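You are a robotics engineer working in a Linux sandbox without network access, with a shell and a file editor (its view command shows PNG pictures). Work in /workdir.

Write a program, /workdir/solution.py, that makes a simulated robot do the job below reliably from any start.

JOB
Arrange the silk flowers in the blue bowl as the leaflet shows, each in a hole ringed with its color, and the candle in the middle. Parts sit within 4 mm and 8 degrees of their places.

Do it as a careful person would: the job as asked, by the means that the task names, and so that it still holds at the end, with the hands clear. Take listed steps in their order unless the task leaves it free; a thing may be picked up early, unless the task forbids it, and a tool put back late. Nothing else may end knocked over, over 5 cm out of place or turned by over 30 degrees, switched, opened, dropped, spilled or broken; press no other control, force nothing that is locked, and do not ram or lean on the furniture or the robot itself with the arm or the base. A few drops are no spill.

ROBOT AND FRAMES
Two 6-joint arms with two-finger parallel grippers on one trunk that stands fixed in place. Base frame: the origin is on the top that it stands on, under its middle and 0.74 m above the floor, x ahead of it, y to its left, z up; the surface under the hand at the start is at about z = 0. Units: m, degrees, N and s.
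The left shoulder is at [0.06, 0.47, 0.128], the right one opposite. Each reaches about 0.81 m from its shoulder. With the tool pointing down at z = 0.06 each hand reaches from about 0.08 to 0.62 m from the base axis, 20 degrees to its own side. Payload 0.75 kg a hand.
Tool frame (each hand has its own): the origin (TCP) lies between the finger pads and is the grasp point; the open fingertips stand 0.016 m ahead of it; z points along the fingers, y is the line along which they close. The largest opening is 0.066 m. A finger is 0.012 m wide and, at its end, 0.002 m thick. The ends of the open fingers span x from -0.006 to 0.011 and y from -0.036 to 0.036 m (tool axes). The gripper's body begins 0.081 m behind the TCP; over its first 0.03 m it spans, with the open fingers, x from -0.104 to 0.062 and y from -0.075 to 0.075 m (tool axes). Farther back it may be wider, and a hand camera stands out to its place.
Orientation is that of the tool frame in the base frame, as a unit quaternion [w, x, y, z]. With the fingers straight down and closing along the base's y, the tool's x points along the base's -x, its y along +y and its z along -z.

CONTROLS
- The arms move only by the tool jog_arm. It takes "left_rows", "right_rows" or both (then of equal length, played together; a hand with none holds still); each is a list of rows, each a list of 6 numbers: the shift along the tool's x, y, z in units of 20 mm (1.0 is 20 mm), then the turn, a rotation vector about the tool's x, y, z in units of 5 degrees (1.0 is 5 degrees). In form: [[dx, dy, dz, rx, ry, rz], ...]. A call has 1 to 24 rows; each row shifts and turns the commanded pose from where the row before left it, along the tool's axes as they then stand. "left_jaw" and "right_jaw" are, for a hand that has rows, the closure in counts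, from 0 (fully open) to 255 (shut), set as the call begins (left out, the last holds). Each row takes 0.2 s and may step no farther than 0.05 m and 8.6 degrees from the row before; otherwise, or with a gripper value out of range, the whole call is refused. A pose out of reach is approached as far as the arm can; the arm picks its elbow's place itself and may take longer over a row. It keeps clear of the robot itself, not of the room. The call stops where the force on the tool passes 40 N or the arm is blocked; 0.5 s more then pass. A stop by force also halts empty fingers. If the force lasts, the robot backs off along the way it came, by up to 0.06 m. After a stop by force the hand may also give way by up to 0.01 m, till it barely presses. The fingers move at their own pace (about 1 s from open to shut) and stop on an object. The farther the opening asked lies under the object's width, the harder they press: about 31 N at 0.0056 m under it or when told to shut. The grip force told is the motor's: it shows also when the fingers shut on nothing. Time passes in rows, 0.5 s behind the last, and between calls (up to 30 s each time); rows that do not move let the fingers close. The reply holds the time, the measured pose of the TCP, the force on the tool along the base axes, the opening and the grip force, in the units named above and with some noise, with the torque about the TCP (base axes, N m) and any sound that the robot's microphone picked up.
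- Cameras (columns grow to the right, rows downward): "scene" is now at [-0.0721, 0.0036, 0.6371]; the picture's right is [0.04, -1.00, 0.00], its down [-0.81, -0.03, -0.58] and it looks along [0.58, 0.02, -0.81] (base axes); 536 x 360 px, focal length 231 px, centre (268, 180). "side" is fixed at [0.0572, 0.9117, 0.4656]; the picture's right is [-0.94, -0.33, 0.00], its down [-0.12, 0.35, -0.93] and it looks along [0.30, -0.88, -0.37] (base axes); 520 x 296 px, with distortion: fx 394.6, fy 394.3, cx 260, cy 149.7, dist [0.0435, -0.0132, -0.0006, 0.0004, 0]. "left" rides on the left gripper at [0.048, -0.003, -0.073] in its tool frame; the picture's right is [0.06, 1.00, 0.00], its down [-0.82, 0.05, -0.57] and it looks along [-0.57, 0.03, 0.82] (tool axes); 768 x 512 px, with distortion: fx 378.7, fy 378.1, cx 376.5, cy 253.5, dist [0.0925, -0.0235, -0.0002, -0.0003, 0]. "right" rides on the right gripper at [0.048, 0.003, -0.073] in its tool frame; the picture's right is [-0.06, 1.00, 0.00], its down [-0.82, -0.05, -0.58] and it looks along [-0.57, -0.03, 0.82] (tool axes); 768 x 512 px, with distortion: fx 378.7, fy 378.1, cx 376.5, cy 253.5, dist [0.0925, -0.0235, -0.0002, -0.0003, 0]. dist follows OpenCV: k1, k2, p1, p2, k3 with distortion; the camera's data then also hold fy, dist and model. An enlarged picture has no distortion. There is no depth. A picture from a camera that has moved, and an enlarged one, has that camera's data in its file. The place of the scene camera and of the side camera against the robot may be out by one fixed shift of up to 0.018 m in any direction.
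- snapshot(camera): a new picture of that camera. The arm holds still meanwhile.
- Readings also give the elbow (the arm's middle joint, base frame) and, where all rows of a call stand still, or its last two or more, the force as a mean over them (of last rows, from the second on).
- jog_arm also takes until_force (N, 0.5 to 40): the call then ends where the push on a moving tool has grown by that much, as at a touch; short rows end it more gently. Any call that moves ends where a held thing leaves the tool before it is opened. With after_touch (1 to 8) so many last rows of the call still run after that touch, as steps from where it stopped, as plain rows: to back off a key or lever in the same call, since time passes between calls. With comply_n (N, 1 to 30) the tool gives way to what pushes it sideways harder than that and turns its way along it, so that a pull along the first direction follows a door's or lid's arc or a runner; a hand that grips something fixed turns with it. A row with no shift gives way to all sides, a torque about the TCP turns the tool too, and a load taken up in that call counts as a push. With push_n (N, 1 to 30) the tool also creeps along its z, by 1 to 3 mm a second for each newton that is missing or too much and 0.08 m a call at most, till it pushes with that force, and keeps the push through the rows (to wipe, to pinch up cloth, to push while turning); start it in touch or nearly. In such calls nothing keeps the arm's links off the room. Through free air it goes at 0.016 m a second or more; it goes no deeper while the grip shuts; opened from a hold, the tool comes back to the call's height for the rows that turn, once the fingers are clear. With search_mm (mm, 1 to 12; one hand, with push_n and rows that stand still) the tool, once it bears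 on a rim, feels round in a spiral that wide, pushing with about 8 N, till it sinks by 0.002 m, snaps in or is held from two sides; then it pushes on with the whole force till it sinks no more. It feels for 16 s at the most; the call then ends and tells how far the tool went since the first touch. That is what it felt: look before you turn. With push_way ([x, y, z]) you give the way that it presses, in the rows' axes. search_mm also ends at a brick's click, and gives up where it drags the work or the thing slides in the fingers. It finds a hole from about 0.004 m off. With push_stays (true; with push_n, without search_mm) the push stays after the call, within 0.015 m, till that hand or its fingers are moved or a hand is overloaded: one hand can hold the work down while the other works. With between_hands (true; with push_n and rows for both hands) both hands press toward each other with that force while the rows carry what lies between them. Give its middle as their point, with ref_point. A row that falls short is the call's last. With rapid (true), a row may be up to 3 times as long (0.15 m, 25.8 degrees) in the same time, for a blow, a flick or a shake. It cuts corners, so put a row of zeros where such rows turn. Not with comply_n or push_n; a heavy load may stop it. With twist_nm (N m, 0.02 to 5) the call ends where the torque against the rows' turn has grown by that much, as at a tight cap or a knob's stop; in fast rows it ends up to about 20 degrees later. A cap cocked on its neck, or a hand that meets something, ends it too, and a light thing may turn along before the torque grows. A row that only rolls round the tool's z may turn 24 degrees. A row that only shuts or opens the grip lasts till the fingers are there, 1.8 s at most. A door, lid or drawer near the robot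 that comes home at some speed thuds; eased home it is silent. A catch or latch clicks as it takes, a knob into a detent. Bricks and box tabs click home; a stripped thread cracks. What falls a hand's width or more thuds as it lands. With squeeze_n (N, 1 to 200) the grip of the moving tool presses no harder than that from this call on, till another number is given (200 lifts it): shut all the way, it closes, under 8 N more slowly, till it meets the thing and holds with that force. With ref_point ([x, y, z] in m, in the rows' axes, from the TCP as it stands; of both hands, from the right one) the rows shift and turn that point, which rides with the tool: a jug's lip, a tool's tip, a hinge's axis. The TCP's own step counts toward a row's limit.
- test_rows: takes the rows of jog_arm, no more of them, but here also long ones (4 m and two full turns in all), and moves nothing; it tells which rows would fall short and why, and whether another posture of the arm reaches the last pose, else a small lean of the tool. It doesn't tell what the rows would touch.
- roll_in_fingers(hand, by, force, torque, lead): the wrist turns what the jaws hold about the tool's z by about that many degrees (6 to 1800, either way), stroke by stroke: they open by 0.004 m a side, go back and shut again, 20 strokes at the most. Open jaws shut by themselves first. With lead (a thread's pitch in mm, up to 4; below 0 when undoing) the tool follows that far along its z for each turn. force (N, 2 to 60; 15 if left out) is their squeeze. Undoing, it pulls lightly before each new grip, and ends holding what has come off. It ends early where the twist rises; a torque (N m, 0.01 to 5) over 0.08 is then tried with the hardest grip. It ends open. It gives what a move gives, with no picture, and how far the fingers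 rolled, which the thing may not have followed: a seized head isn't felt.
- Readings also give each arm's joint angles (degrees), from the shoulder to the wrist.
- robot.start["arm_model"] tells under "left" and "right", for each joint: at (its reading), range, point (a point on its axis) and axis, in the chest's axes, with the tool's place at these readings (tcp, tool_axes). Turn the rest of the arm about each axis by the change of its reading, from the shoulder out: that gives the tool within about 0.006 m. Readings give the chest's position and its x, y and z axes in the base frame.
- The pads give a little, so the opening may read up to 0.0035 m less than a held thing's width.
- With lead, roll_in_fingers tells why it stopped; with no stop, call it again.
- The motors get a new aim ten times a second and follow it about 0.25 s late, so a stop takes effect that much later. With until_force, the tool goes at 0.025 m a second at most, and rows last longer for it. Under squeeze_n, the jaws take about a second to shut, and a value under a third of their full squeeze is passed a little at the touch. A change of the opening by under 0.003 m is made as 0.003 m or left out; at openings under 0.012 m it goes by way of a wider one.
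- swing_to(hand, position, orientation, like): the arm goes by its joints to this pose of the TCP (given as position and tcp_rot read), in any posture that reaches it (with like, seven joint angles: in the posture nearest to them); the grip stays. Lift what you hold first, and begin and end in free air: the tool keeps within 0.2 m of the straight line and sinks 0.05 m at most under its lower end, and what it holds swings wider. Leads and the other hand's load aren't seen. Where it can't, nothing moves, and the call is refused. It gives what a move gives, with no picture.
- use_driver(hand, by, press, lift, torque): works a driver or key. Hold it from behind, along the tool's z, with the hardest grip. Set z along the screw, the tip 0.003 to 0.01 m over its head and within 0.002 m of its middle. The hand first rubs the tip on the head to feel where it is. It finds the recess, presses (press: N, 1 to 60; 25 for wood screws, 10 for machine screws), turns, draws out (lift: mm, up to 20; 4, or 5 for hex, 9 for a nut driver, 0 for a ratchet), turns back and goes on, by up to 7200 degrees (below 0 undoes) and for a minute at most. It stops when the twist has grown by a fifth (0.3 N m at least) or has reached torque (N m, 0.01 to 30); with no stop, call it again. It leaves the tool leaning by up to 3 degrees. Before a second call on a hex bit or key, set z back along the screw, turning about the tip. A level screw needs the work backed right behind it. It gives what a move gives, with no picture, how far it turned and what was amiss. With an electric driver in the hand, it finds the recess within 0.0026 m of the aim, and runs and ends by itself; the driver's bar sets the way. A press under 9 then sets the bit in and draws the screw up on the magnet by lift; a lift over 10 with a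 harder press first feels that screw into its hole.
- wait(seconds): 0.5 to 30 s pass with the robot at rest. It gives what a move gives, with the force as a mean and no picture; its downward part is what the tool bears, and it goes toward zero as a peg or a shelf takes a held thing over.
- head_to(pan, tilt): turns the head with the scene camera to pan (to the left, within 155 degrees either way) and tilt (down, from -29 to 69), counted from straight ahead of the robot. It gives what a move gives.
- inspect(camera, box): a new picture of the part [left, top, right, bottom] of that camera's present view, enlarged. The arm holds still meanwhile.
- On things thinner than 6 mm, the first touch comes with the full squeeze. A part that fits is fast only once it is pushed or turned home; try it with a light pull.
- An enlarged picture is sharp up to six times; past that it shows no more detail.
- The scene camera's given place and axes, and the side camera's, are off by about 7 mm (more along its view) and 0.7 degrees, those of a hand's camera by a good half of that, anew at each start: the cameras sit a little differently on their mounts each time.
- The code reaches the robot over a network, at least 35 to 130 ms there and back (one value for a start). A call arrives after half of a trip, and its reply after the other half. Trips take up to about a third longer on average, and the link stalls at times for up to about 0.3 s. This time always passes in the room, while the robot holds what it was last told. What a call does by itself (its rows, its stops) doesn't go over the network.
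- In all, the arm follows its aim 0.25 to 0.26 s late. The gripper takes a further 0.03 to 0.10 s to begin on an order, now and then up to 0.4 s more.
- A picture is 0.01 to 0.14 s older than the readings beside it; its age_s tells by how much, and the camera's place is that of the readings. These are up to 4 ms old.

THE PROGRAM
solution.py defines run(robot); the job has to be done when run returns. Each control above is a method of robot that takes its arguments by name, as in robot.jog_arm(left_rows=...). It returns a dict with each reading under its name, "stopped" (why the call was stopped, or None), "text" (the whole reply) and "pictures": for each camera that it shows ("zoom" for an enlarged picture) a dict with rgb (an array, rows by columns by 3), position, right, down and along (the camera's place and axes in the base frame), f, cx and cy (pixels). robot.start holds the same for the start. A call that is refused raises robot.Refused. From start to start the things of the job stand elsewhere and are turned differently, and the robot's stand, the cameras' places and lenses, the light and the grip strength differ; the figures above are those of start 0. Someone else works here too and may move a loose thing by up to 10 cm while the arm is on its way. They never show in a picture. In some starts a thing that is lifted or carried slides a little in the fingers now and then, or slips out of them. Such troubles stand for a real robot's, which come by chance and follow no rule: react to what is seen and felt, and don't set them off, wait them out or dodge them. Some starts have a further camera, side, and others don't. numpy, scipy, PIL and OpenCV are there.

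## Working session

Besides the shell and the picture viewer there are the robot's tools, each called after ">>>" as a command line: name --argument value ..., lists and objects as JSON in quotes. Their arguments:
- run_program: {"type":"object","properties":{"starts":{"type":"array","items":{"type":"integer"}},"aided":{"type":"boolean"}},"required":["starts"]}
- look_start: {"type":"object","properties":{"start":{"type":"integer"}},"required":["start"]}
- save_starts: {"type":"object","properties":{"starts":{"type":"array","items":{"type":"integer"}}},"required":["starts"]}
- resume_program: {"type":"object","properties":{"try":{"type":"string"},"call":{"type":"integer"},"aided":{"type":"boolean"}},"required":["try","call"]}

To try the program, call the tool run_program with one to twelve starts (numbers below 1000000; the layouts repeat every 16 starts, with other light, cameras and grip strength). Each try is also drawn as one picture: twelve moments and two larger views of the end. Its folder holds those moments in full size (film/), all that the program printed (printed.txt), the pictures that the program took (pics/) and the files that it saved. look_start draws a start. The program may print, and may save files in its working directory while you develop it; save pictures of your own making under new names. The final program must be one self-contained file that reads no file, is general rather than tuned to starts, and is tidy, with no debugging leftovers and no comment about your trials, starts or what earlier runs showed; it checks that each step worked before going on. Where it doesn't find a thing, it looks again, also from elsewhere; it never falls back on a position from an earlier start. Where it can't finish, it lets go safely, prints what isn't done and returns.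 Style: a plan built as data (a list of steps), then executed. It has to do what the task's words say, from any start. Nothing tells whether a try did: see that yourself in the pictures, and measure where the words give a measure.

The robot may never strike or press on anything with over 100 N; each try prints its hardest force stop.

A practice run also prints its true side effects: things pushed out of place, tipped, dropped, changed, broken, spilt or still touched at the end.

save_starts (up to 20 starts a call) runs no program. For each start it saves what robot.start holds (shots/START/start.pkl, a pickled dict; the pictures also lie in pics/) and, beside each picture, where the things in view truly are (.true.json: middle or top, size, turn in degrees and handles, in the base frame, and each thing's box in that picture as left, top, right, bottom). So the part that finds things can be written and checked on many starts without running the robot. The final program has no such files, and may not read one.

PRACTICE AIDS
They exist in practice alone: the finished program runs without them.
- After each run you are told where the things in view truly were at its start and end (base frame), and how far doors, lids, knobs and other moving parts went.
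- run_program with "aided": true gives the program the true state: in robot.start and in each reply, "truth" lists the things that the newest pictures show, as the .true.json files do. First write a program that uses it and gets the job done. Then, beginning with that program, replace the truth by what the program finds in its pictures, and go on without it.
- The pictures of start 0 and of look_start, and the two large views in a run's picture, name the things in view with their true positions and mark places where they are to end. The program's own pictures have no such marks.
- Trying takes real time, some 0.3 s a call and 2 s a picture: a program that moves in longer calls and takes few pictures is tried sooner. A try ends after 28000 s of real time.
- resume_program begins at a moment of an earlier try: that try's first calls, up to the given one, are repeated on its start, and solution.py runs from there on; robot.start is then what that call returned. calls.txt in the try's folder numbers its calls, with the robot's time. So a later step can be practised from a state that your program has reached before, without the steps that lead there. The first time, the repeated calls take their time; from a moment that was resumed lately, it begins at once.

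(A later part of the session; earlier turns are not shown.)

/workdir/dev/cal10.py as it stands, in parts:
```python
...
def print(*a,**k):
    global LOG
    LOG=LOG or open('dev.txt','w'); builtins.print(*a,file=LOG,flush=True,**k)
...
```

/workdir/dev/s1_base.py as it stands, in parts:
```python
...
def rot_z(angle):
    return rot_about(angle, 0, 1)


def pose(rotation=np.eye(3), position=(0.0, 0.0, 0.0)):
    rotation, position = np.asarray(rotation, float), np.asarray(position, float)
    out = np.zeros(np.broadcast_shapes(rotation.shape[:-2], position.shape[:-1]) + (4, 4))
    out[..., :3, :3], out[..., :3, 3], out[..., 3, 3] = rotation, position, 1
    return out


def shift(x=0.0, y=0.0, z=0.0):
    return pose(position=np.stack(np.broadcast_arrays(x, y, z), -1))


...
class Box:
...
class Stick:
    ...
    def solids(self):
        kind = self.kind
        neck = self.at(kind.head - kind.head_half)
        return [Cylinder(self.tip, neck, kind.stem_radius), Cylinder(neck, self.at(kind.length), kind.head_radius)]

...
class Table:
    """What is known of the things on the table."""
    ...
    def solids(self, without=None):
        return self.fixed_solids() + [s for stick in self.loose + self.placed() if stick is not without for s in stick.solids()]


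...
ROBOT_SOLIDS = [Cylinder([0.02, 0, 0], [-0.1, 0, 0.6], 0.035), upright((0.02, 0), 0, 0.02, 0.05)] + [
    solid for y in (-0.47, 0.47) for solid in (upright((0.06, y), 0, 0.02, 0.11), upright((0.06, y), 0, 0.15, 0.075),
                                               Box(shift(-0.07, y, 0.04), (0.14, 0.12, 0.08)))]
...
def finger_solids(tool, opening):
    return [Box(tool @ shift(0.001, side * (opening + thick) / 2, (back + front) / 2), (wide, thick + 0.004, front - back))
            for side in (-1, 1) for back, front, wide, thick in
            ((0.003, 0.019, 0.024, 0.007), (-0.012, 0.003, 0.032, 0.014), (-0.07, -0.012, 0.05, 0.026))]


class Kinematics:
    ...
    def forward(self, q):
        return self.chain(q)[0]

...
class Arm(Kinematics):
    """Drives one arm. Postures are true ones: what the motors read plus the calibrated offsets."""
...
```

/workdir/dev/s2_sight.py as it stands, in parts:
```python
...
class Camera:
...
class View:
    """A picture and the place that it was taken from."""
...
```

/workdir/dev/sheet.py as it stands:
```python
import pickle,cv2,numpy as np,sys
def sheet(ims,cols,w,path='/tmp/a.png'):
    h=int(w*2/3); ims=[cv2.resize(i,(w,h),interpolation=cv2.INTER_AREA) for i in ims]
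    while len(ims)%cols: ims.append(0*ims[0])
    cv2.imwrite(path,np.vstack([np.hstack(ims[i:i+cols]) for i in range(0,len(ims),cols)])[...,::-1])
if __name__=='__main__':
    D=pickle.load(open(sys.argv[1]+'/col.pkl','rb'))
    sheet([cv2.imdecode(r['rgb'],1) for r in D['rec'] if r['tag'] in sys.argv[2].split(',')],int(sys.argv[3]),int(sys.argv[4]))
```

>>> run_program --starts '[0,1,2,3,4,5,6,7]' --aided true

```text
start 0: the program ran to its end; ended at 129 s after 70 calls; force stops 0; side effects: none; picture: runs/011_start0/film.png
truly, at the start (base frame, m): footed bowl middle [0.421, 0.144, 0.036], turned -83.0 degrees; flower frog middle [0.254, 0.382, 0.027], turned -116.0 degrees; white silk chrysanthemum middle [0.331, -0.287, 0.016], turned -130.0 degrees; red silk rose middle [0.256, -0.058, 0.013], turned -177.0 degrees; white silk chrysanthemum middle [0.519, 0.317, 0.016], turned -89.0 degrees; red silk rose middle [0.125, 0.104, 0.013], turned -104.0 degrees; white silk chrysanthemum middle [0.424, 0.289, 0.016], turned -112.0 degrees; red silk rose middle [0.504, -0.25, 0.013], turned 39.0 degrees; yellow silk tulip middle [0.521, -0.104, 0.011], turned -178.0 degrees; yellow silk tulip middle [0.418, -0.296, 0.011], turned 93.0 degrees; yellow silk tulip middle [0.234, -0.248, 0.011], turned -156.0 degrees; taper candle middle [0.434, 0.517, 0.102], turned -83.0 degrees; stem holder middle [0.31, -0.13, 0.018], turned -90.0 degrees; stem holder middle [0.42, -0.13, 0.018], turned -90.0 degrees; centerpiece leaflet middle [0.673, 0.18, 0.133], turned -87.0 degrees; stem holder middle [0.442, 0.45, 0.018], turned -83.0 degrees
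truly, at the end (base frame, m): footed bowl middle [0.421, 0.144, 0.036], turned -83.0 degrees; flower frog middle [0.254, 0.382, 0.027], turned -116.0 degrees; white silk chrysanthemum middle [0.331, -0.287, 0.016], turned -130.0 degrees; red silk rose middle [0.256, -0.058, 0.013], turned -177.0 degrees; white silk chrysanthemum middle [0.519, 0.317, 0.016], turned -89.0 degrees; red silk rose middle [0.125, 0.104, 0.013], turned -104.0 degrees; white silk chrysanthemum middle [0.424, 0.289, 0.016], turned -112.0 degrees; red silk rose middle [0.504, -0.25, 0.013], turned 39.0 degrees; yellow silk tulip middle [0.521, -0.104, 0.011], turned -178.0 degrees; yellow silk tulip middle [0.418, -0.296, 0.011], turned 93.0 degrees; yellow silk tulip middle [0.234, -0.248, 0.011], turned -156.0 degrees; taper candle middle [0.434, 0.517, 0.102], turned -83.0 degrees; stem holder middle [0.442, 0.45, 0.018], turned -83.0 degrees

start 1: the program ran to its end; ended at 118 s after 68 calls; force stops 0; side effects: none; picture: runs/011_start1/film.png
truly, at the start (base frame, m): footed bowl middle [0.237, 0.162, 0.036], turned -18.0 degrees; flower frog middle [0.449, 0.133, 0.027], turned -56.0 degrees; white silk chrysanthemum middle [0.262, -0.283, 0.016], turned 180.0 degrees; red silk rose middle [0.114, -0.081, 0.013], turned -22.0 degrees; white silk chrysanthemum middle [0.326, 0.429, 0.016], turned 54.0 degrees; red silk rose middle [0.472, -0.041, 0.013], turned 45.0 degrees; white silk chrysanthemum middle [0.476, 0.279, 0.016], turned -108.0 degrees; red silk rose middle [0.51, -0.19, 0.013], turned -164.0 degrees; yellow silk tulip middle [0.158, 0.023, 0.011], turned -52.0 degrees; yellow silk tulip middle [0.14, -0.177, 0.011], turned -2.0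 degrees; yellow silk tulip middle [0.294, -0.358, 0.01], turned -134.0 degrees; taper candle middle [0.418, 0.442, 0.102], turned -89.0 degrees; stem holder middle [0.232, -0.117, 0.018], turned -100.0 degrees; stem holder middle [0.407, -0.214, 0.018], turned -84.0 degrees; stem holder middle [0.418, 0.374, 0.018], turned -89.0 degrees; centerpiece leaflet middle [0.664, 0.026, 0.133], turned -91.0 degrees
truly, at the end (base frame, m): footed bowl middle [0.237, 0.162, 0.036], turned -18.0 degrees; flower frog middle [0.449, 0.133, 0.027], turned -56.0 degrees; white silk chrysanthemum middle [0.262, -0.283, 0.016], turned 180.0 degrees; red silk rose middle [0.114, -0.081, 0.013], turned -22.0 degrees; white silk chrysanthemum middle [0.326, 0.429, 0.016], turned 54.0 degrees; red silk rose middle [0.472, -0.041, 0.013], turned 45.0 degrees; white silk chrysanthemum middle [0.476, 0.279, 0.016], turned -108.0 degrees; red silk rose middle [0.51, -0.19, 0.013], turned -164.0 degrees; yellow silk tulip middle [0.158, 0.023, 0.011], turned -52.0 degrees; yellow silk tulip middle [0.14, -0.177, 0.011], turned -2.0 degrees; yellow silk tulip middle [0.294, -0.358, 0.01], turned -134.0 degrees; taper candle middle [0.418, 0.442, 0.102], turned -89.0 degrees; stem holder middle [0.418, 0.374, 0.018], turned -89.0 degrees

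start 2: the program ran to its end; ended at 135 s after 70 calls; force stops 0; side effects: none; picture: runs/011_start2/film.png
truly, at the start (base frame, m): footed bowl middle [0.348, 0.023, 0.036], turned -9.0 degrees; flower frog middle [0.269, 0.21, 0.027], turned -96.0 degrees; white silk chrysanthemum middle [0.217, -0.339, 0.016], turned -138.0 degrees; red silk rose middle [0.188, -0.124, 0.017], turned -156.0 degrees; white silk chrysanthemum middle [0.516, 0.356, 0.016], turned -97.0 degrees; red silk rose middle [0.303, -0.433, 0.013], turned 136.0 degrees; white silk chrysanthemum middle [0.305, 0.371, 0.016], turned -55.0 degrees; red silk rose middle [0.528, -0.397, 0.013], turned 101.0 degrees; yellow silk tulip middle [0.197, -0.076, 0.011], turned 126.0 degrees; yellow silk tulip middle [0.601, -0.258, 0.01], turned -153.0 degrees; yellow silk tulip middle [0.574, -0.299, 0.011], turned 24.0 degrees; taper candle middle [0.432, 0.398, 0.102], turned -94.0 degrees; stem holder middle [0.29, -0.255, 0.018], turned -85.0 degrees; stem holder middle [0.42, -0.23, 0.018], turned -90.0 degrees; stem holder middle [0.428, 0.33, 0.018], turned -94.0 degrees; centerpiece leaflet middle [0.67, 0.074, 0.133], turned -93.0 degrees
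truly, at the end (base frame, m): footed bowl middle [0.348, 0.023, 0.036], turned -9.0 degrees; flower frog middle [0.269, 0.21, 0.027], turned -96.0 degrees; white silk chrysanthemum middle [0.217, -0.339, 0.016], turned -138.0 degrees; red silk rose middle [0.188, -0.124, 0.017], turned -156.0 degrees; white silk chrysanthemum middle [0.516, 0.356, 0.016], turned -97.0 degrees; red silk rose middle [0.303, -0.433, 0.013], turned 136.0 degrees; white silk chrysanthemum middle [0.305, 0.371, 0.016], turned -55.0 degrees; red silk rose middle [0.528, -0.397, 0.013], turned 101.0 degrees; yellow silk tulip middle [0.197, -0.076, 0.011], turned 126.0 degrees; yellow silk tulip middle [0.601, -0.258, 0.01], turned -153.0 degrees; yellow silk tulip middle [0.574, -0.299, 0.011], turned 24.0 degrees; taper candle middle [0.432, 0.398, 0.102], turned -94.0 degrees

start 3: the program ran to its end; ended at 125 s after 69 calls; force stops 0; side effects: none; picture: runs/011_start3/film.png
truly, at the start (base frame, m): footed bowl middle [0.244, 0.087, 0.036], turned 112.0 degrees; flower frog middle [0.238, 0.28, 0.027], turned -79.0 degrees; white silk chrysanthemum middle [0.294, -0.368, 0.016], turned -8.0 degrees; red silk rose middle [0.13, -0.06, 0.013], turned -88.0 degrees; white silk chrysanthemum middle [0.198, 0.373, 0.016], turned 76.0 degrees; red silk rose middle [0.188, -0.327, 0.013], turned 89.0 degrees; white silk chrysanthemum middle [0.438, 0.275, 0.016], turned 40.0 degrees; red silk rose middle [0.157, -0.159, 0.013], turned 7.0 degrees; yellow silk tulip middle [0.457, 0.194, 0.011], turned 146.0 degrees; yellow silk tulip middle [0.352, -0.348, 0.011], turned 21.0 degrees; yellow silk tulip middle [0.462, -0.241, 0.011], turned -173.0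 degrees; taper candle middle [0.371, 0.5, 0.102], turned -88.0 degrees; stem holder middle [0.26, -0.18, 0.018], turned -90.0 degrees; stem holder middle [0.37, -0.18, 0.018], turned -90.0 degrees; centerpiece leaflet middle [0.624, 0.142, 0.133], turned -88.0 degrees; stem holder middle [0.373, 0.432, 0.018], turned -88.0 degrees
truly, at the end (base frame, m): footed bowl middle [0.244, 0.087, 0.036], turned 112.0 degrees; flower frog middle [0.238, 0.28, 0.027], turned -79.0 degrees; white silk chrysanthemum middle [0.294, -0.368, 0.016], turned -8.0 degrees; red silk rose middle [0.13, -0.06, 0.013], turned -88.0 degrees; white silk chrysanthemum middle [0.198, 0.373, 0.016], turned 76.0 degrees; red silk rose middle [0.188, -0.327, 0.013], turned 89.0 degrees; white silk chrysanthemum middle [0.438, 0.275, 0.016], turned 40.0 degrees; red silk rose middle [0.157, -0.159, 0.013], turned 7.0 degrees; yellow silk tulip middle [0.457, 0.194, 0.011], turned 146.0 degrees; yellow silk tulip middle [0.352, -0.348, 0.011], turned 21.0 degrees; yellow silk tulip middle [0.462, -0.241, 0.011], turned -173.0 degrees; taper candle middle [0.371, 0.5, 0.102], turned -88.0 degrees; stem holder middle [0.373, 0.432, 0.018], turned -88.0 degrees

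start 4: the program ran to its end; ended at 134 s after 70 calls; force stops 0; side effects: none; picture: runs/011_start4/film.png
truly, at the start (base frame, m): footed bowl middle [0.295, 0.124, 0.036], turned -171.0 degrees; flower frog middle [0.285, 0.331, 0.027], turned 140.0 degrees; white silk chrysanthemum middle [0.175, -0.316, 0.016], turned -53.0 degrees; red silk rose middle [0.378, -0.094, 0.013], turned -58.0 degrees; white silk chrysanthemum middle [0.344, 0.484, 0.016], turned -110.0 degrees; red silk rose middle [0.404, -0.467, 0.013], turned 69.0 degrees; white silk chrysanthemum middle [0.491, 0.325, 0.016], turned -49.0 degrees; red silk rose middle [0.554, -0.262, 0.013], turned 121.0 degrees; yellow silk tulip middle [0.481, 0.022, 0.011], turned -161.0 degrees; yellow silk tulip middle [0.466, -0.402, 0.011], turned 113.0 degrees; yellow silk tulip middle [0.176, -0.232, 0.011], turned 23.0 degrees; taper candle middle [0.414, 0.441, 0.102], turned -86.0 degrees; stem holder middle [0.261, -0.217, 0.018], turned -85.0 degrees; stem holder middle [0.385, -0.274, 0.018], turned -82.0 degrees; stem holder middle [0.419, 0.373, 0.018], turned -86.0 degrees; centerpiece leaflet middle [0.676, 0.043, 0.133], turned -92.0 degrees
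truly, at the end (base frame, m): footed bowl middle [0.295, 0.124, 0.036], turned -171.0 degrees; flower frog middle [0.285, 0.331, 0.027], turned 140.0 degrees; white silk chrysanthemum middle [0.175, -0.316, 0.016], turned -53.0 degrees; red silk rose middle [0.378, -0.094, 0.013], turned -58.0 degrees; white silk chrysanthemum middle [0.344, 0.484, 0.016], turned -110.0 degrees; red silk rose middle [0.404, -0.467, 0.013], turned 69.0 degrees; white silk chrysanthemum middle [0.491, 0.325, 0.016], turned -49.0 degrees; red silk rose middle [0.554, -0.262, 0.013], turned 121.0 degrees; yellow silk tulip middle [0.481, 0.022, 0.011], turned -161.0 degrees; yellow silk tulip middle [0.466, -0.402, 0.011], turned 113.0 degrees; yellow silk tulip middle [0.176, -0.232, 0.011], turned 23.0 degrees; taper candle middle [0.414, 0.441, 0.102], turned -86.0 degrees; stem holder middle [0.419, 0.373, 0.018], turned -86.0 degrees

start 5: the program ran to its end; ended at 127 s after 69 calls; force stops 0; side effects: none; picture: runs/011_start5/film.png
truly, at the start (base frame, m): footed bowl middle [0.378, 0.119, 0.036], turned 95.0 degrees; flower frog middle [0.149, 0.276, 0.027], turned -115.0 degrees; white silk chrysanthemum middle [0.515, -0.152, 0.016], turned -108.0 degrees; red silk rose middle [0.222, -0.534, 0.014], turned -163.0 degrees; white silk chrysanthemum middle [0.373, 0.536, 0.016], turned -4.0 degrees; red silk rose middle [0.323, -0.403, 0.016], turned -70.0 degrees; white silk chrysanthemum middle [0.542, 0.342, 0.052], turned -46.0 degrees; red silk rose middle [0.188, -0.017, 0.013], turned 74.0 degrees; yellow silk tulip middle [0.416, -0.383, 0.011], turned 83.0 degrees; yellow silk tulip middle [0.306, -0.043, 0.011], turned -141.0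 degrees; yellow silk tulip middle [0.362, -0.461, 0.011], turned -91.0 degrees; taper candle middle [0.406, 0.464, 0.102], turned -70.0 degrees; stem holder middle [0.363, -0.258, 0.018], turned -84.0 degrees; stem holder middle [0.228, -0.222, 0.018], turned -96.0 degrees; stem holder middle [0.429, 0.4, 0.018], turned -70.0 degrees; centerpiece leaflet middle [0.64, 0.133, 0.133], turned -84.0 degrees
truly, at the end (base frame, m): footed bowl middle [0.378, 0.119, 0.036], turned 95.0 degrees; flower frog middle [0.149, 0.276, 0.027], turned -115.0 degrees; white silk chrysanthemum middle [0.515, -0.152, 0.016], turned -108.0 degrees; red silk rose middle [0.222, -0.534, 0.014], turned -163.0 degrees; white silk chrysanthemum middle [0.373, 0.536, 0.016], turned -4.0 degrees; red silk rose middle [0.323, -0.403, 0.016], turned -70.0 degrees; white silk chrysanthemum middle [0.542, 0.342, 0.052], turned -46.0 degrees; red silk rose middle [0.188, -0.017, 0.013], turned 74.0 degrees; yellow silk tulip middle [0.416, -0.383, 0.011], turned 83.0 degrees; yellow silk tulip middle [0.306, -0.043, 0.011], turned -141.0 degrees; yellow silk tulip middle [0.362, -0.461, 0.011], turned -91.0 degrees; taper candle middle [0.406, 0.464, 0.102], turned -70.0 degrees

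start 6: the program ran to its end; ended at 115 s after 69 calls; force stops 0; side effects: none; picture: runs/011_start6/film.png
truly, at the start (base frame, m): footed bowl middle [0.238, 0.05, 0.036], turned 74.0 degrees; flower frog middle [0.24, 0.27, 0.027], turned -39.0 degrees; white silk chrysanthemum middle [0.278, -0.394, 0.016], turned -170.0 degrees; red silk rose middle [0.511, -0.106, 0.013], turned -162.0 degrees; white silk chrysanthemum middle [0.54, 0.347, 0.016], turned 90.0 degrees; red silk rose middle [0.135, -0.165, 0.013], turned -156.0 degrees; white silk chrysanthemum middle [0.273, 0.407, 0.016], turned -150.0 degrees; red silk rose middle [0.538, -0.029, 0.013], turned -156.0 degrees; yellow silk tulip middle [0.497, 0.118, 0.011], turned 132.0 degrees; yellow silk tulip middle [0.374, -0.39, 0.011], turned -49.0 degrees; yellow silk tulip middle [0.501, -0.263, 0.011], turned 142.0 degrees; taper candle middle [0.464, 0.437, 0.102], turned -77.0 degrees; stem holder middle [0.302, -0.22, 0.018], turned -92.0 degrees; stem holder middle [0.411, -0.223, 0.018], turned -92.0 degrees; centerpiece leaflet middle [0.669, 0.05, 0.133], turned -90.0 degrees; stem holder middle [0.48, 0.371, 0.018], turned -77.0 degrees
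truly, at the end (base frame, m): footed bowl middle [0.238, 0.05, 0.036], turned 74.0 degrees; flower frog middle [0.24, 0.27, 0.027], turned -39.0 degrees; white silk chrysanthemum middle [0.278, -0.394, 0.016], turned -170.0 degrees; red silk rose middle [0.511, -0.106, 0.013], turned -162.0 degrees; white silk chrysanthemum middle [0.54, 0.347, 0.016], turned 90.0 degrees; red silk rose middle [0.135, -0.165, 0.013], turned -156.0 degrees; white silk chrysanthemum middle [0.273, 0.407, 0.016], turned -150.0 degrees; red silk rose middle [0.538, -0.029, 0.013], turned -156.0 degrees; yellow silk tulip middle [0.497, 0.118, 0.011], turned 132.0 degrees; yellow silk tulip middle [0.374, -0.39, 0.011], turned -49.0 degrees; yellow silk tulip middle [0.501, -0.263, 0.011], turned 142.0 degrees; taper candle middle [0.464, 0.437, 0.102], turned -77.0 degrees

start 7: the program ran to its end; ended at 111 s after 66 calls; force stops 0; side effects: none; picture: runs/011_start7/film.png
truly, at the start (base frame, m): footed bowl middle [0.282, 0.113, 0.036], turned 3.0 degrees; flower frog middle [0.096, 0.261, 0.027], turned 138.0 degrees; white silk chrysanthemum middle [0.393, -0.388, 0.016], turned -161.0 degrees; red silk rose middle [0.42, 0.063, 0.013], turned 1.0 degrees; white silk chrysanthemum middle [0.35, 0.552, 0.016], turned -9.0 degrees; red silk rose middle [0.558, -0.239, 0.013], turned -156.0 degrees; white silk chrysanthemum middle [0.371, 0.254, 0.016], turned 2.0 degrees; red silk rose middle [0.195, -0.039, 0.013], turned 120.0 degrees; yellow silk tulip middle [0.287, -0.487, 0.01], turned -173.0 degrees; yellow silk tulip middle [0.238, -0.318, 0.011], turned 42.0 degrees; yellow silk tulip middle [0.477, -0.35, 0.011], turned -23.0 degrees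; taper candle middle [0.383, 0.457, 0.102], turned -99.0 degrees; stem holder middle [0.352, -0.205, 0.018], turned -95.0 degrees; stem holder middle [0.372, 0.39, 0.018], turned -99.0 degrees; stem holder middle [0.462, -0.216, 0.018], turned -95.0 degrees; centerpiece leaflet middle [0.626, 0.1, 0.133], turned -91.0 degrees
truly, at the end (base frame, m): footed bowl middle [0.282, 0.113, 0.036], turned 3.0 degrees; flower frog middle [0.096, 0.261, 0.027], turned 138.0 degrees; white silk chrysanthemum middle [0.393, -0.388, 0.016], turned -161.0 degrees; red silk rose middle [0.42, 0.063, 0.013], turned 1.0 degrees; white silk chrysanthemum middle [0.35, 0.552, 0.016], turned -9.0 degrees; red silk rose middle [0.558, -0.239, 0.013], turned -156.0 degrees; white silk chrysanthemum middle [0.371, 0.254, 0.016], turned 2.0 degrees; red silk rose middle [0.195, -0.039, 0.013], turned 120.0 degrees; yellow silk tulip middle [0.287, -0.487, 0.01], turned -173.0 degrees; yellow silk tulip middle [0.238, -0.318, 0.011], turned 42.0 degrees; yellow silk tulip middle [0.477, -0.35, 0.011], turned -23.0 degrees; taper candle middle [0.383, 0.457, 0.102], turned -99.0 degrees; stem holder middle [0.372, 0.39, 0.018], turned -99.0 degrees
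```

>>> run_program --starts '[8,9,10,11,13,14,15]' --aided true

```text
start 8: the program ran to its end; ended at 142 s after 70 calls; force stops 0; side effects: none; picture: runs/012_start8/film.png
truly, at the start (base frame, m): footed bowl middle [0.227, 0.144, 0.036], turned -101.0 degrees; flower frog middle [0.257, 0.34, 0.027], turned -97.0 degrees; white silk chrysanthemum middle [0.457, -0.363, 0.016], turned 107.0 degrees; red silk rose middle [0.509, -0.102, 0.013], turned -32.0 degrees; white silk chrysanthemum middle [0.449, 0.466, 0.016], turned -137.0 degrees; red silk rose middle [0.167, -0.01, 0.013], turned -102.0 degrees; white silk chrysanthemum middle [0.385, 0.17, 0.016], turned 80.0 degrees; red silk rose middle [0.28, -0.372, 0.014], turned 123.0 degrees; yellow silk tulip middle [0.462, 0.135, 0.011], turned 168.0 degrees; yellow silk tulip middle [0.525, -0.245, 0.011], turned 162.0 degrees; yellow silk tulip middle [0.38, 0.111, 0.011], turned -44.0 degrees; taper candle middle [0.509, 0.446, 0.102], turned -108.0 degrees; stem holder middle [0.311, -0.147, 0.018], turned -90.0 degrees; stem holder middle [0.42, -0.13, 0.018], turned -90.0 degrees; stem holder middle [0.488, 0.381, 0.018], turned -108.0 degrees; centerpiece leaflet middle [0.666, 0.213, 0.133], turned -91.0 degrees
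truly, at the end (base frame, m): footed bowl middle [0.227, 0.144, 0.036], turned -101.0 degrees; flower frog middle [0.257, 0.34, 0.027], turned -97.0 degrees; white silk chrysanthemum middle [0.457, -0.363, 0.016], turned 107.0 degrees; red silk rose middle [0.509, -0.102, 0.013], turned -32.0 degrees; white silk chrysanthemum middle [0.449, 0.466, 0.016], turned -137.0 degrees; red silk rose middle [0.167, -0.01, 0.013], turned -102.0 degrees; white silk chrysanthemum middle [0.385, 0.17, 0.016], turned 80.0 degrees; red silk rose middle [0.28, -0.372, 0.014], turned 123.0 degrees; yellow silk tulip middle [0.462, 0.135, 0.011], turned 168.0 degrees; yellow silk tulip middle [0.525, -0.245, 0.011], turned 162.0 degrees; yellow silk tulip middle [0.38, 0.111, 0.011], turned -44.0 degrees; taper candle middle [0.509, 0.446, 0.102], turned -108.0 degrees

start 9: the program ran to its end; ended at 120 s after 68 calls; force stops 0; side effects: none; picture: runs/012_start9/film.png
truly, at the start (base frame, m): footed bowl middle [0.375, 0.053, 0.036], turned -91.0 degrees; flower frog middle [0.197, 0.195, 0.027], turned -125.0 degrees; white silk chrysanthemum middle [0.144, -0.254, 0.016], turned -90.0 degrees; red silk rose middle [0.619, -0.313, 0.013], turned 158.0 degrees; white silk chrysanthemum middle [0.505, 0.037, 0.016], turned 95.0 degrees; red silk rose middle [0.193, -0.009, 0.013], turned -77.0 degrees; white silk chrysanthemum middle [0.333, 0.346, 0.016], turned 79.0 degrees; red silk rose middle [0.212, -0.366, 0.013], turned 119.0 degrees; yellow silk tulip middle [0.526, 0.14, 0.011], turned 12.0 degrees; yellow silk tulip middle [0.267, 0.041, 0.011], turned 10.0 degrees; yellow silk tulip middle [0.502, -0.296, 0.011], turned 11.0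 degrees; taper candle middle [0.436, 0.445, 0.102], turned -90.0 degrees; stem holder middle [0.31, -0.23, 0.018], turned -90.0 degrees; stem holder middle [0.42, -0.23, 0.018], turned -90.0 degrees; stem holder middle [0.437, 0.377, 0.018], turned -90.0 degrees; centerpiece leaflet middle [0.683, 0.022, 0.133], turned -91.0 degrees
truly, at the end (base frame, m): footed bowl middle [0.375, 0.053, 0.036], turned -91.0 degrees; flower frog middle [0.197, 0.195, 0.027], turned -125.0 degrees; white silk chrysanthemum middle [0.144, -0.254, 0.016], turned -90.0 degrees; red silk rose middle [0.619, -0.313, 0.013], turned 158.0 degrees; white silk chrysanthemum middle [0.505, 0.037, 0.016], turned 95.0 degrees; red silk rose middle [0.193, -0.009, 0.013], turned -77.0 degrees; white silk chrysanthemum middle [0.333, 0.346, 0.016], turned 79.0 degrees; red silk rose middle [0.212, -0.366, 0.013], turned 119.0 degrees; yellow silk tulip middle [0.526, 0.14, 0.011], turned 12.0 degrees; yellow silk tulip middle [0.267, 0.041, 0.011], turned 10.0 degrees; yellow silk tulip middle [0.502, -0.296, 0.011], turned 11.0 degrees; taper candle middle [0.436, 0.445, 0.102], turned -90.0 degrees

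start 10: the program ran to its end; ended at 133 s after 71 calls; force stops 0; side effects: none; picture: runs/012_start10/film.png
truly, at the start (base frame, m): footed bowl middle [0.423, 0.072, 0.036], turned 13.0 degrees; flower frog middle [0.19, 0.105, 0.027], turned 63.0 degrees; white silk chrysanthemum middle [0.355, -0.45, 0.016], turned 36.0 degrees; red silk rose middle [0.522, -0.256, 0.013], turned -114.0 degrees; white silk chrysanthemum middle [0.241, 0.329, 0.016], turned -12.0 degrees; red silk rose middle [0.137, -0.027, 0.013], turned 62.0 degrees; white silk chrysanthemum middle [0.348, 0.279, 0.016], turned -101.0 degrees; red silk rose middle [0.277, -0.232, 0.032], turned 71.0 degrees; yellow silk tulip middle [0.188, -0.096, 0.011], turned 45.0 degrees; yellow silk tulip middle [0.466, -0.085, 0.011], turned -101.0 degrees; yellow silk tulip middle [0.474, -0.383, 0.011], turned 156.0 degrees; taper candle middle [0.443, 0.417, 0.102], turned -91.0 degrees; stem holder middle [0.324, -0.258, 0.018], turned -94.0 degrees; stem holder middle [0.434, -0.265, 0.018], turned -94.0 degrees; stem holder middle [0.442, 0.349, 0.018], turned -91.0 degrees; centerpiece leaflet middle [0.677, 0.121, 0.133], turned -91.0 degrees
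truly, at the end (base frame, m): footed bowl middle [0.423, 0.072, 0.036], turned 13.0 degrees; flower frog middle [0.19, 0.105, 0.027], turned 63.0 degrees; white silk chrysanthemum middle [0.355, -0.45, 0.016], turned 36.0 degrees; red silk rose middle [0.522, -0.256, 0.013], turned -114.0 degrees; white silk chrysanthemum middle [0.241, 0.329, 0.016], turned -12.0 degrees; red silk rose middle [0.137, -0.027, 0.013], turned 62.0 degrees; white silk chrysanthemum middle [0.348, 0.279, 0.016], turned -101.0 degrees; red silk rose middle [0.277, -0.232, 0.032], turned 71.0 degrees; yellow silk tulip middle [0.188, -0.096, 0.011], turned 45.0 degrees; yellow silk tulip middle [0.466, -0.085, 0.011], turned -101.0 degrees; yellow silk tulip middle [0.474, -0.383, 0.011], turned 156.0 degrees; taper candle middle [0.443, 0.417, 0.102], turned -91.0 degrees

start 11: the program ran to its end; ended at 116 s after 68 calls; force stops 0; side effects: none; picture: runs/012_start11/film.png
truly, at the start (base frame, m): footed bowl middle [0.402, 0.07, 0.036], turned 89.0 degrees; flower frog middle [0.158, 0.235, 0.027], turned 157.0 degrees; white silk chrysanthemum middle [0.166, -0.145, 0.016], turned 71.0 degrees; red silk rose middle [0.248, 0.033, 0.013], turned 155.0 degrees; white silk chrysanthemum middle [0.25, 0.592, 0.016], turned -11.0 degrees; red silk rose middle [0.267, -0.359, 0.013], turned -97.0 degrees; white silk chrysanthemum middle [0.47, 0.37, 0.016], turned -98.0 degrees; red silk rose middle [0.461, -0.255, 0.013], turned -140.0 degrees; yellow silk tulip middle [0.206, -0.345, 0.011], turned -179.0 degrees; yellow silk tulip middle [0.348, -0.357, 0.011], turned 81.0 degrees; yellow silk tulip middle [0.465, -0.146, 0.011], turned 48.0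 degrees; taper candle middle [0.326, 0.523, 0.102], turned -80.0 degrees; stem holder middle [0.377, -0.2, 0.018], turned -89.0 degrees; stem holder middle [0.267, -0.202, 0.018], turned -89.0 degrees; centerpiece leaflet middle [0.62, 0.085, 0.133], turned -89.0 degrees; stem holder middle [0.338, 0.456, 0.018], turned -80.0 degrees
truly, at the end (base frame, m): footed bowl middle [0.402, 0.07, 0.036], turned 89.0 degrees; flower frog middle [0.158, 0.235, 0.027], turned 157.0 degrees; white silk chrysanthemum middle [0.166, -0.145, 0.016], turned 71.0 degrees; red silk rose middle [0.248, 0.033, 0.013], turned 155.0 degrees; white silk chrysanthemum middle [0.25, 0.592, 0.016], turned -11.0 degrees; red silk rose middle [0.267, -0.359, 0.013], turned -97.0 degrees; white silk chrysanthemum middle [0.47, 0.37, 0.016], turned -98.0 degrees; red silk rose middle [0.461, -0.255, 0.013], turned -140.0 degrees; yellow silk tulip middle [0.206, -0.345, 0.011], turned -179.0 degrees; yellow silk tulip middle [0.348, -0.357, 0.011], turned 81.0 degrees; yellow silk tulip middle [0.465, -0.146, 0.011], turned 48.0 degrees; taper candle middle [0.326, 0.523, 0.102], turned -80.0 degrees; stem holder middle [0.338, 0.456, 0.018], turned -80.0 degrees

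start 13: the program ran to its end; ended at 120 s after 68 calls; force stops 0; side effects: none; picture: runs/012_start13/film.png
truly, at the start (base frame, m): footed bowl middle [0.362, 0.079, 0.036], turned 2.0 degrees; flower frog middle [0.241, 0.252, 0.027], turned 94.0 degrees; white silk chrysanthemum middle [0.501, -0.203, 0.016], turned -131.0 degrees; red silk rose middle [0.219, 0.06, 0.013], turned 154.0 degrees; white silk chrysanthemum middle [0.372, 0.558, 0.016], turned 5.0 degrees; red silk rose middle [0.289, -0.182, 0.067], turned 63.0 degrees; white silk chrysanthemum middle [0.251, 0.41, 0.016], turned 88.0 degrees; red silk rose middle [0.124, -0.188, 0.013], turned -14.0 degrees; yellow silk tulip middle [0.388, -0.043, 0.011], turned -40.0 degrees; yellow silk tulip middle [0.351, -0.4, 0.011], turned 131.0 degrees; yellow silk tulip middle [0.415, -0.423, 0.016], turned -117.0 degrees; taper candle middle [0.364, 0.412, 0.102], turned -76.0 degrees; stem holder middle [0.291, -0.217, 0.018], turned -87.0 degrees; stem holder middle [0.4, -0.211, 0.018], turned -87.0 degrees; stem holder middle [0.38, 0.346, 0.018], turned -76.0 degrees; centerpiece leaflet middle [0.585, 0.086, 0.133], turned -93.0 degrees
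truly, at the end (base frame, m): footed bowl middle [0.362, 0.079, 0.036], turned 2.0 degrees; flower frog middle [0.241, 0.252, 0.027], turned 94.0 degrees; white silk chrysanthemum middle [0.501, -0.203, 0.016], turned -131.0 degrees; red silk rose middle [0.219, 0.06, 0.013], turned 154.0 degrees; white silk chrysanthemum middle [0.372, 0.558, 0.016], turned 5.0 degrees; red silk rose middle [0.289, -0.182, 0.067], turned 63.0 degrees; white silk chrysanthemum middle [0.251, 0.41, 0.016], turned 88.0 degrees; red silk rose middle [0.124, -0.188, 0.013], turned -14.0 degrees; yellow silk tulip middle [0.388, -0.043, 0.011], turned -40.0 degrees; yellow silk tulip middle [0.351, -0.4, 0.011], turned 131.0 degrees; yellow silk tulip middle [0.415, -0.423, 0.016], turned -117.0 degrees; taper candle middle [0.364, 0.412, 0.102], turned -76.0 degrees; stem holder middle [0.38, 0.346, 0.018], turned -76.0 degrees

start 14: the program ran to its end; ended at 124 s after 70 calls; force stops 0; side effects: none; picture: runs/012_start14/film.png
truly, at the start (base frame, m): footed bowl middle [0.367, 0.103, 0.036], turned -80.0 degrees; flower frog middle [0.08, 0.205, 0.027], turned 6.0 degrees; white silk chrysanthemum middle [0.183, -0.19, 0.016], turned -167.0 degrees; red silk rose middle [0.383, -0.335, 0.029], turned 158.0 degrees; white silk chrysanthemum middle [0.291, 0.522, 0.016], turned -14.0 degrees; red silk rose middle [0.514, -0.169, 0.013], turned -50.0 degrees; white silk chrysanthemum middle [0.404, 0.292, 0.016], turned 80.0 degrees; red silk rose middle [0.19, 0.069, 0.013], turned -55.0 degrees; yellow silk tulip middle [0.388, -0.046, 0.011], turned 88.0 degrees; yellow silk tulip middle [0.257, -0.364, 0.011], turned 108.0 degrees; yellow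 silk tulip middle [0.185, -0.073, 0.011], turned 178.0 degrees; taper candle middle [0.272, 0.447, 0.102], turned -67.0 degrees; stem holder middle [0.26, -0.18, 0.018], turned -90.0 degrees; stem holder middle [0.37, -0.18, 0.018], turned -90.0 degrees; centerpiece leaflet middle [0.63, 0.161, 0.133], turned -92.0 degrees; stem holder middle [0.299, 0.384, 0.018], turned -67.0 degrees
truly, at the end (base frame, m): footed bowl middle [0.367, 0.103, 0.036], turned -80.0 degrees; flower frog middle [0.08, 0.205, 0.027], turned 6.0 degrees; white silk chrysanthemum middle [0.183, -0.19, 0.016], turned -167.0 degrees; red silk rose middle [0.383, -0.335, 0.029], turned 158.0 degrees; white silk chrysanthemum middle [0.291, 0.522, 0.016], turned -14.0 degrees; red silk rose middle [0.514, -0.169, 0.013], turned -50.0 degrees; white silk chrysanthemum middle [0.404, 0.292, 0.016], turned 80.0 degrees; red silk rose middle [0.19, 0.069, 0.013], turned -55.0 degrees; yellow silk tulip middle [0.388, -0.046, 0.011], turned 88.0 degrees; yellow silk tulip middle [0.257, -0.364, 0.011], turned 108.0 degrees; yellow silk tulip middle [0.185, -0.073, 0.011], turned 178.0 degrees; taper candle middle [0.272, 0.447, 0.102], turned -67.0 degrees; stem holder middle [0.299, 0.384, 0.018], turned -67.0 degrees

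start 15: the program ran to its end; ended at 106 s after 67 calls; force stops 0; side effects: none; picture: runs/012_start15/film.png
truly, at the start (base frame, m): footed bowl middle [0.238, 0.202, 0.036], turned 5.0 degrees; flower frog middle [0.058, 0.249, 0.027], turned -23.0 degrees; white silk chrysanthemum middle [0.107, -0.103, 0.016], turned 90.0 degrees; red silk rose middle [0.409, 0.194, 0.013], turned 51.0 degrees; white silk chrysanthemum middle [0.228, 0.503, 0.016], turned 117.0 degrees; red silk rose middle [0.385, 0.009, 0.013], turned 14.0 degrees; white silk chrysanthemum middle [0.392, 0.5, 0.016], turned 90.0 degrees; red silk rose middle [0.334, 0.109, 0.014], turned -71.0 degrees; yellow silk tulip middle [0.44, -0.109, 0.011], turned 21.0 degrees; yellow silk tulip middle [0.439, -0.27, 0.011], turned 83.0 degrees; yellow silk tulip middle [0.37, -0.214, 0.011], turned 2.0 degrees; taper candle middle [0.326, 0.504, 0.102], turned -89.0 degrees; stem holder middle [0.327, 0.436, 0.018], turned -89.0 degrees; stem holder middle [0.32, -0.13, 0.018], turned -90.0 degrees; stem holder middle [0.199, -0.132, 0.018], turned -97.0 degrees; centerpiece leaflet middle [0.583, 0.13, 0.133], turned -91.0 degrees
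truly, at the end (base frame, m): footed bowl middle [0.238, 0.202, 0.036], turned 5.0 degrees; flower frog middle [0.058, 0.249, 0.027], turned -23.0 degrees; white silk chrysanthemum middle [0.107, -0.103, 0.016], turned 90.0 degrees; red silk rose middle [0.409, 0.194, 0.013], turned 51.0 degrees; white silk chrysanthemum middle [0.228, 0.503, 0.016], turned 117.0 degrees; red silk rose middle [0.385, 0.009, 0.013], turned 14.0 degrees; white silk chrysanthemum middle [0.392, 0.5, 0.016], turned 90.0 degrees; red silk rose middle [0.334, 0.109, 0.014], turned -71.0 degrees; yellow silk tulip middle [0.44, -0.109, 0.011], turned 21.0 degrees; yellow silk tulip middle [0.439, -0.27, 0.011], turned 83.0 degrees; yellow silk tulip middle [0.37, -0.214, 0.011], turned 2.0 degrees; taper candle middle [0.326, 0.504, 0.102], turned -89.0 degrees; stem holder middle [0.327, 0.436, 0.018], turned -89.0 degrees
```

```bash
cd /workdir; mkdir -p data; for s in 0 1 2 3 4 5 6 7; do cp runs/011_start$s/col.pkl data/col$s.pkl; done; for s in 8 9 10 11 13 14 15; do cp runs/012_start$s/col.pkl data/col$s.pkl; done; cp runs/010_start12/col.pkl data/col12.pkl; du -sh data runs; df -h /workdir | tail -1; cd dev; cat > load.py <<'E'
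import os,pickle,time,json; os.chdir('/workdir/dev')
PARTS=[p for p in ('s1_base.py','s2_sight.py','s3_find.py') if os.path.exists(p)]
exec(compile(''.join(open(p).read() for p in PARTS),'parts','exec'))
np.set_printoptions(precision=3,suppress=True,linewidth=190)
from sheet import sheet
class R: pass
def load(s,calibrated=True):
    D=pickle.load(open(f'../data/col{s}.pkl','rb')); r=R(); r.start=pickle.load(open(f'../shots/{s}/start.pkl','rb'))
    arms=[Arm(r,n) for n in ('left','right')]; cams={a.name:Camera(r,a.name,a) for a in arms}; cams['scene']=Camera(r,'scene')
    if calibrated:
        for a,o in zip(arms,D['offset']): a.offset=o
        for n,c in cams.items(): c.error=D['error'][n]
    V=[]
    for x in D['rec']:
        g=x['given']; v=View(cams[x['cam']],dict(rgb=cv2.imdecode(x['rgb'],1),right=g[:3,0],down=g[:3,1],along=g[:3,2],position=g[:3,3],f=x['focal'][0],fy=x['focal'][1],cx=x['centre'][0]+.5,cy=x['centre'][1]+.5,dist=x['bend'])); v.tag=x['tag']
        v.blockers=list(ROBOT_SOLIDS)
        for a,q,o in zip(arms,x['q'],x['opening']): v.blockers+=finger_solids(a.forward(q+a.offset),o) if a.name==x['cam'] else a.solids(q+a.offset)
        V.append(v)
    tb=Table()
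    for t in D['truth']:
        p=np.array(t['centre']); n=t['name']
        if 'bowl' in n: tb.bowl=p[:2]
        elif 'frog' in n: tb.frog=pose(rot_z(np.radians(t['yaw'])),[*p[:2],0.03])
        elif 'holder' in n: tb.holders.append(Box(pose(rot_z(np.radians(t['yaw'])),p),t['size']))
        elif 'leaflet' in n: tb.leaflet=pose(rot_z(np.radians(t['yaw']+90)),[*p[:2],0])@shift(-0.0965)
    return D,V,tb,cams
E
cat > /tmp/t.py <<'E'
exec(open('/workdir/dev/load.py').read())
ims=[]
for s in range(16):
    D,V,tb,c=load(s); print(s,len(D['truth']),(D['frog'][:3,3]-tb.frog[:3,3]).round(4)*1000,np.degrees(D['offset']).round(1).ravel(),[len(v.rgb) for v in V[:1]]); ims.append(V[0].rgb[40:330,50:485])
sheet(ims,4,480)
E
python3 /tmp/t.py; grep -h miss ../runs/01[12]_*/dev.txt | cut -c1-120 | head -8
```

```text
214M	data
891M	runs
/dev/vda        252G  2.5G   79G   4% /
miss [0.051 0.159 0.146 0.18  0.283 0.32  0.148 0.36 ] [-2.513 -0.003 -0.066  4.408 -0.073 -4.537] [0.255 0.382 0.029]
miss [0.065 0.17  0.161 0.199 0.27  0.266 0.15  0.359 0.063 0.088 0.103 0.115] [ 0.438  0.119  0.231  1.294 -4.708  3.05
miss [0.05  0.092 0.093 0.09  0.177 0.158 0.099 0.151] [ 0.567  0.405 -0.614 -2.37  -1.016 -1.388] [0.457 0.135 0.03 ]
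miss [0.051 0.093 0.094 0.094 0.171 0.157 0.109 0.155 0.108 0.112 0.08  0.095 0.104 0.093] [-0.363 -0.03   0.066 -0.504 
miss [0.053 0.121 0.113 0.21  0.13  0.157 0.11  0.184] [ 0.367 -0.416 -0.036 -1.679 -2.041  0.839] [0.278 0.211 0.033]
miss [0.053 0.132 0.121 0.22  0.142 0.155 0.11  0.181 0.143 0.171 0.212 0.124 0.156 0.118] [-0.442 -0.527  0.246  0.264 
miss [0.063 0.1   0.169 0.203 0.18  0.102 0.082 0.328] [ 0.476 -0.53  -0.181 -1.094  0.24   1.145] [0.238 0.281 0.033]
miss [0.063 0.097 0.169 0.187 0.195 0.097 0.081 0.308 0.107 0.117 0.101 0.112] [-0.723 -0.998  0.273  2.353  0.083  1.06Traceback (most recent call last):
  File "/tmp/t.py", line 1, in <module>
    exec(open('/workdir/dev/load.py').read())
    ~~~~^^^^^^^^^^^^^^^^^^^^^^^^^^^^^^^^^^^^^
  File "<string>", line 5, in <module>
ModuleNotFoundError: No module named 'sheet'
```

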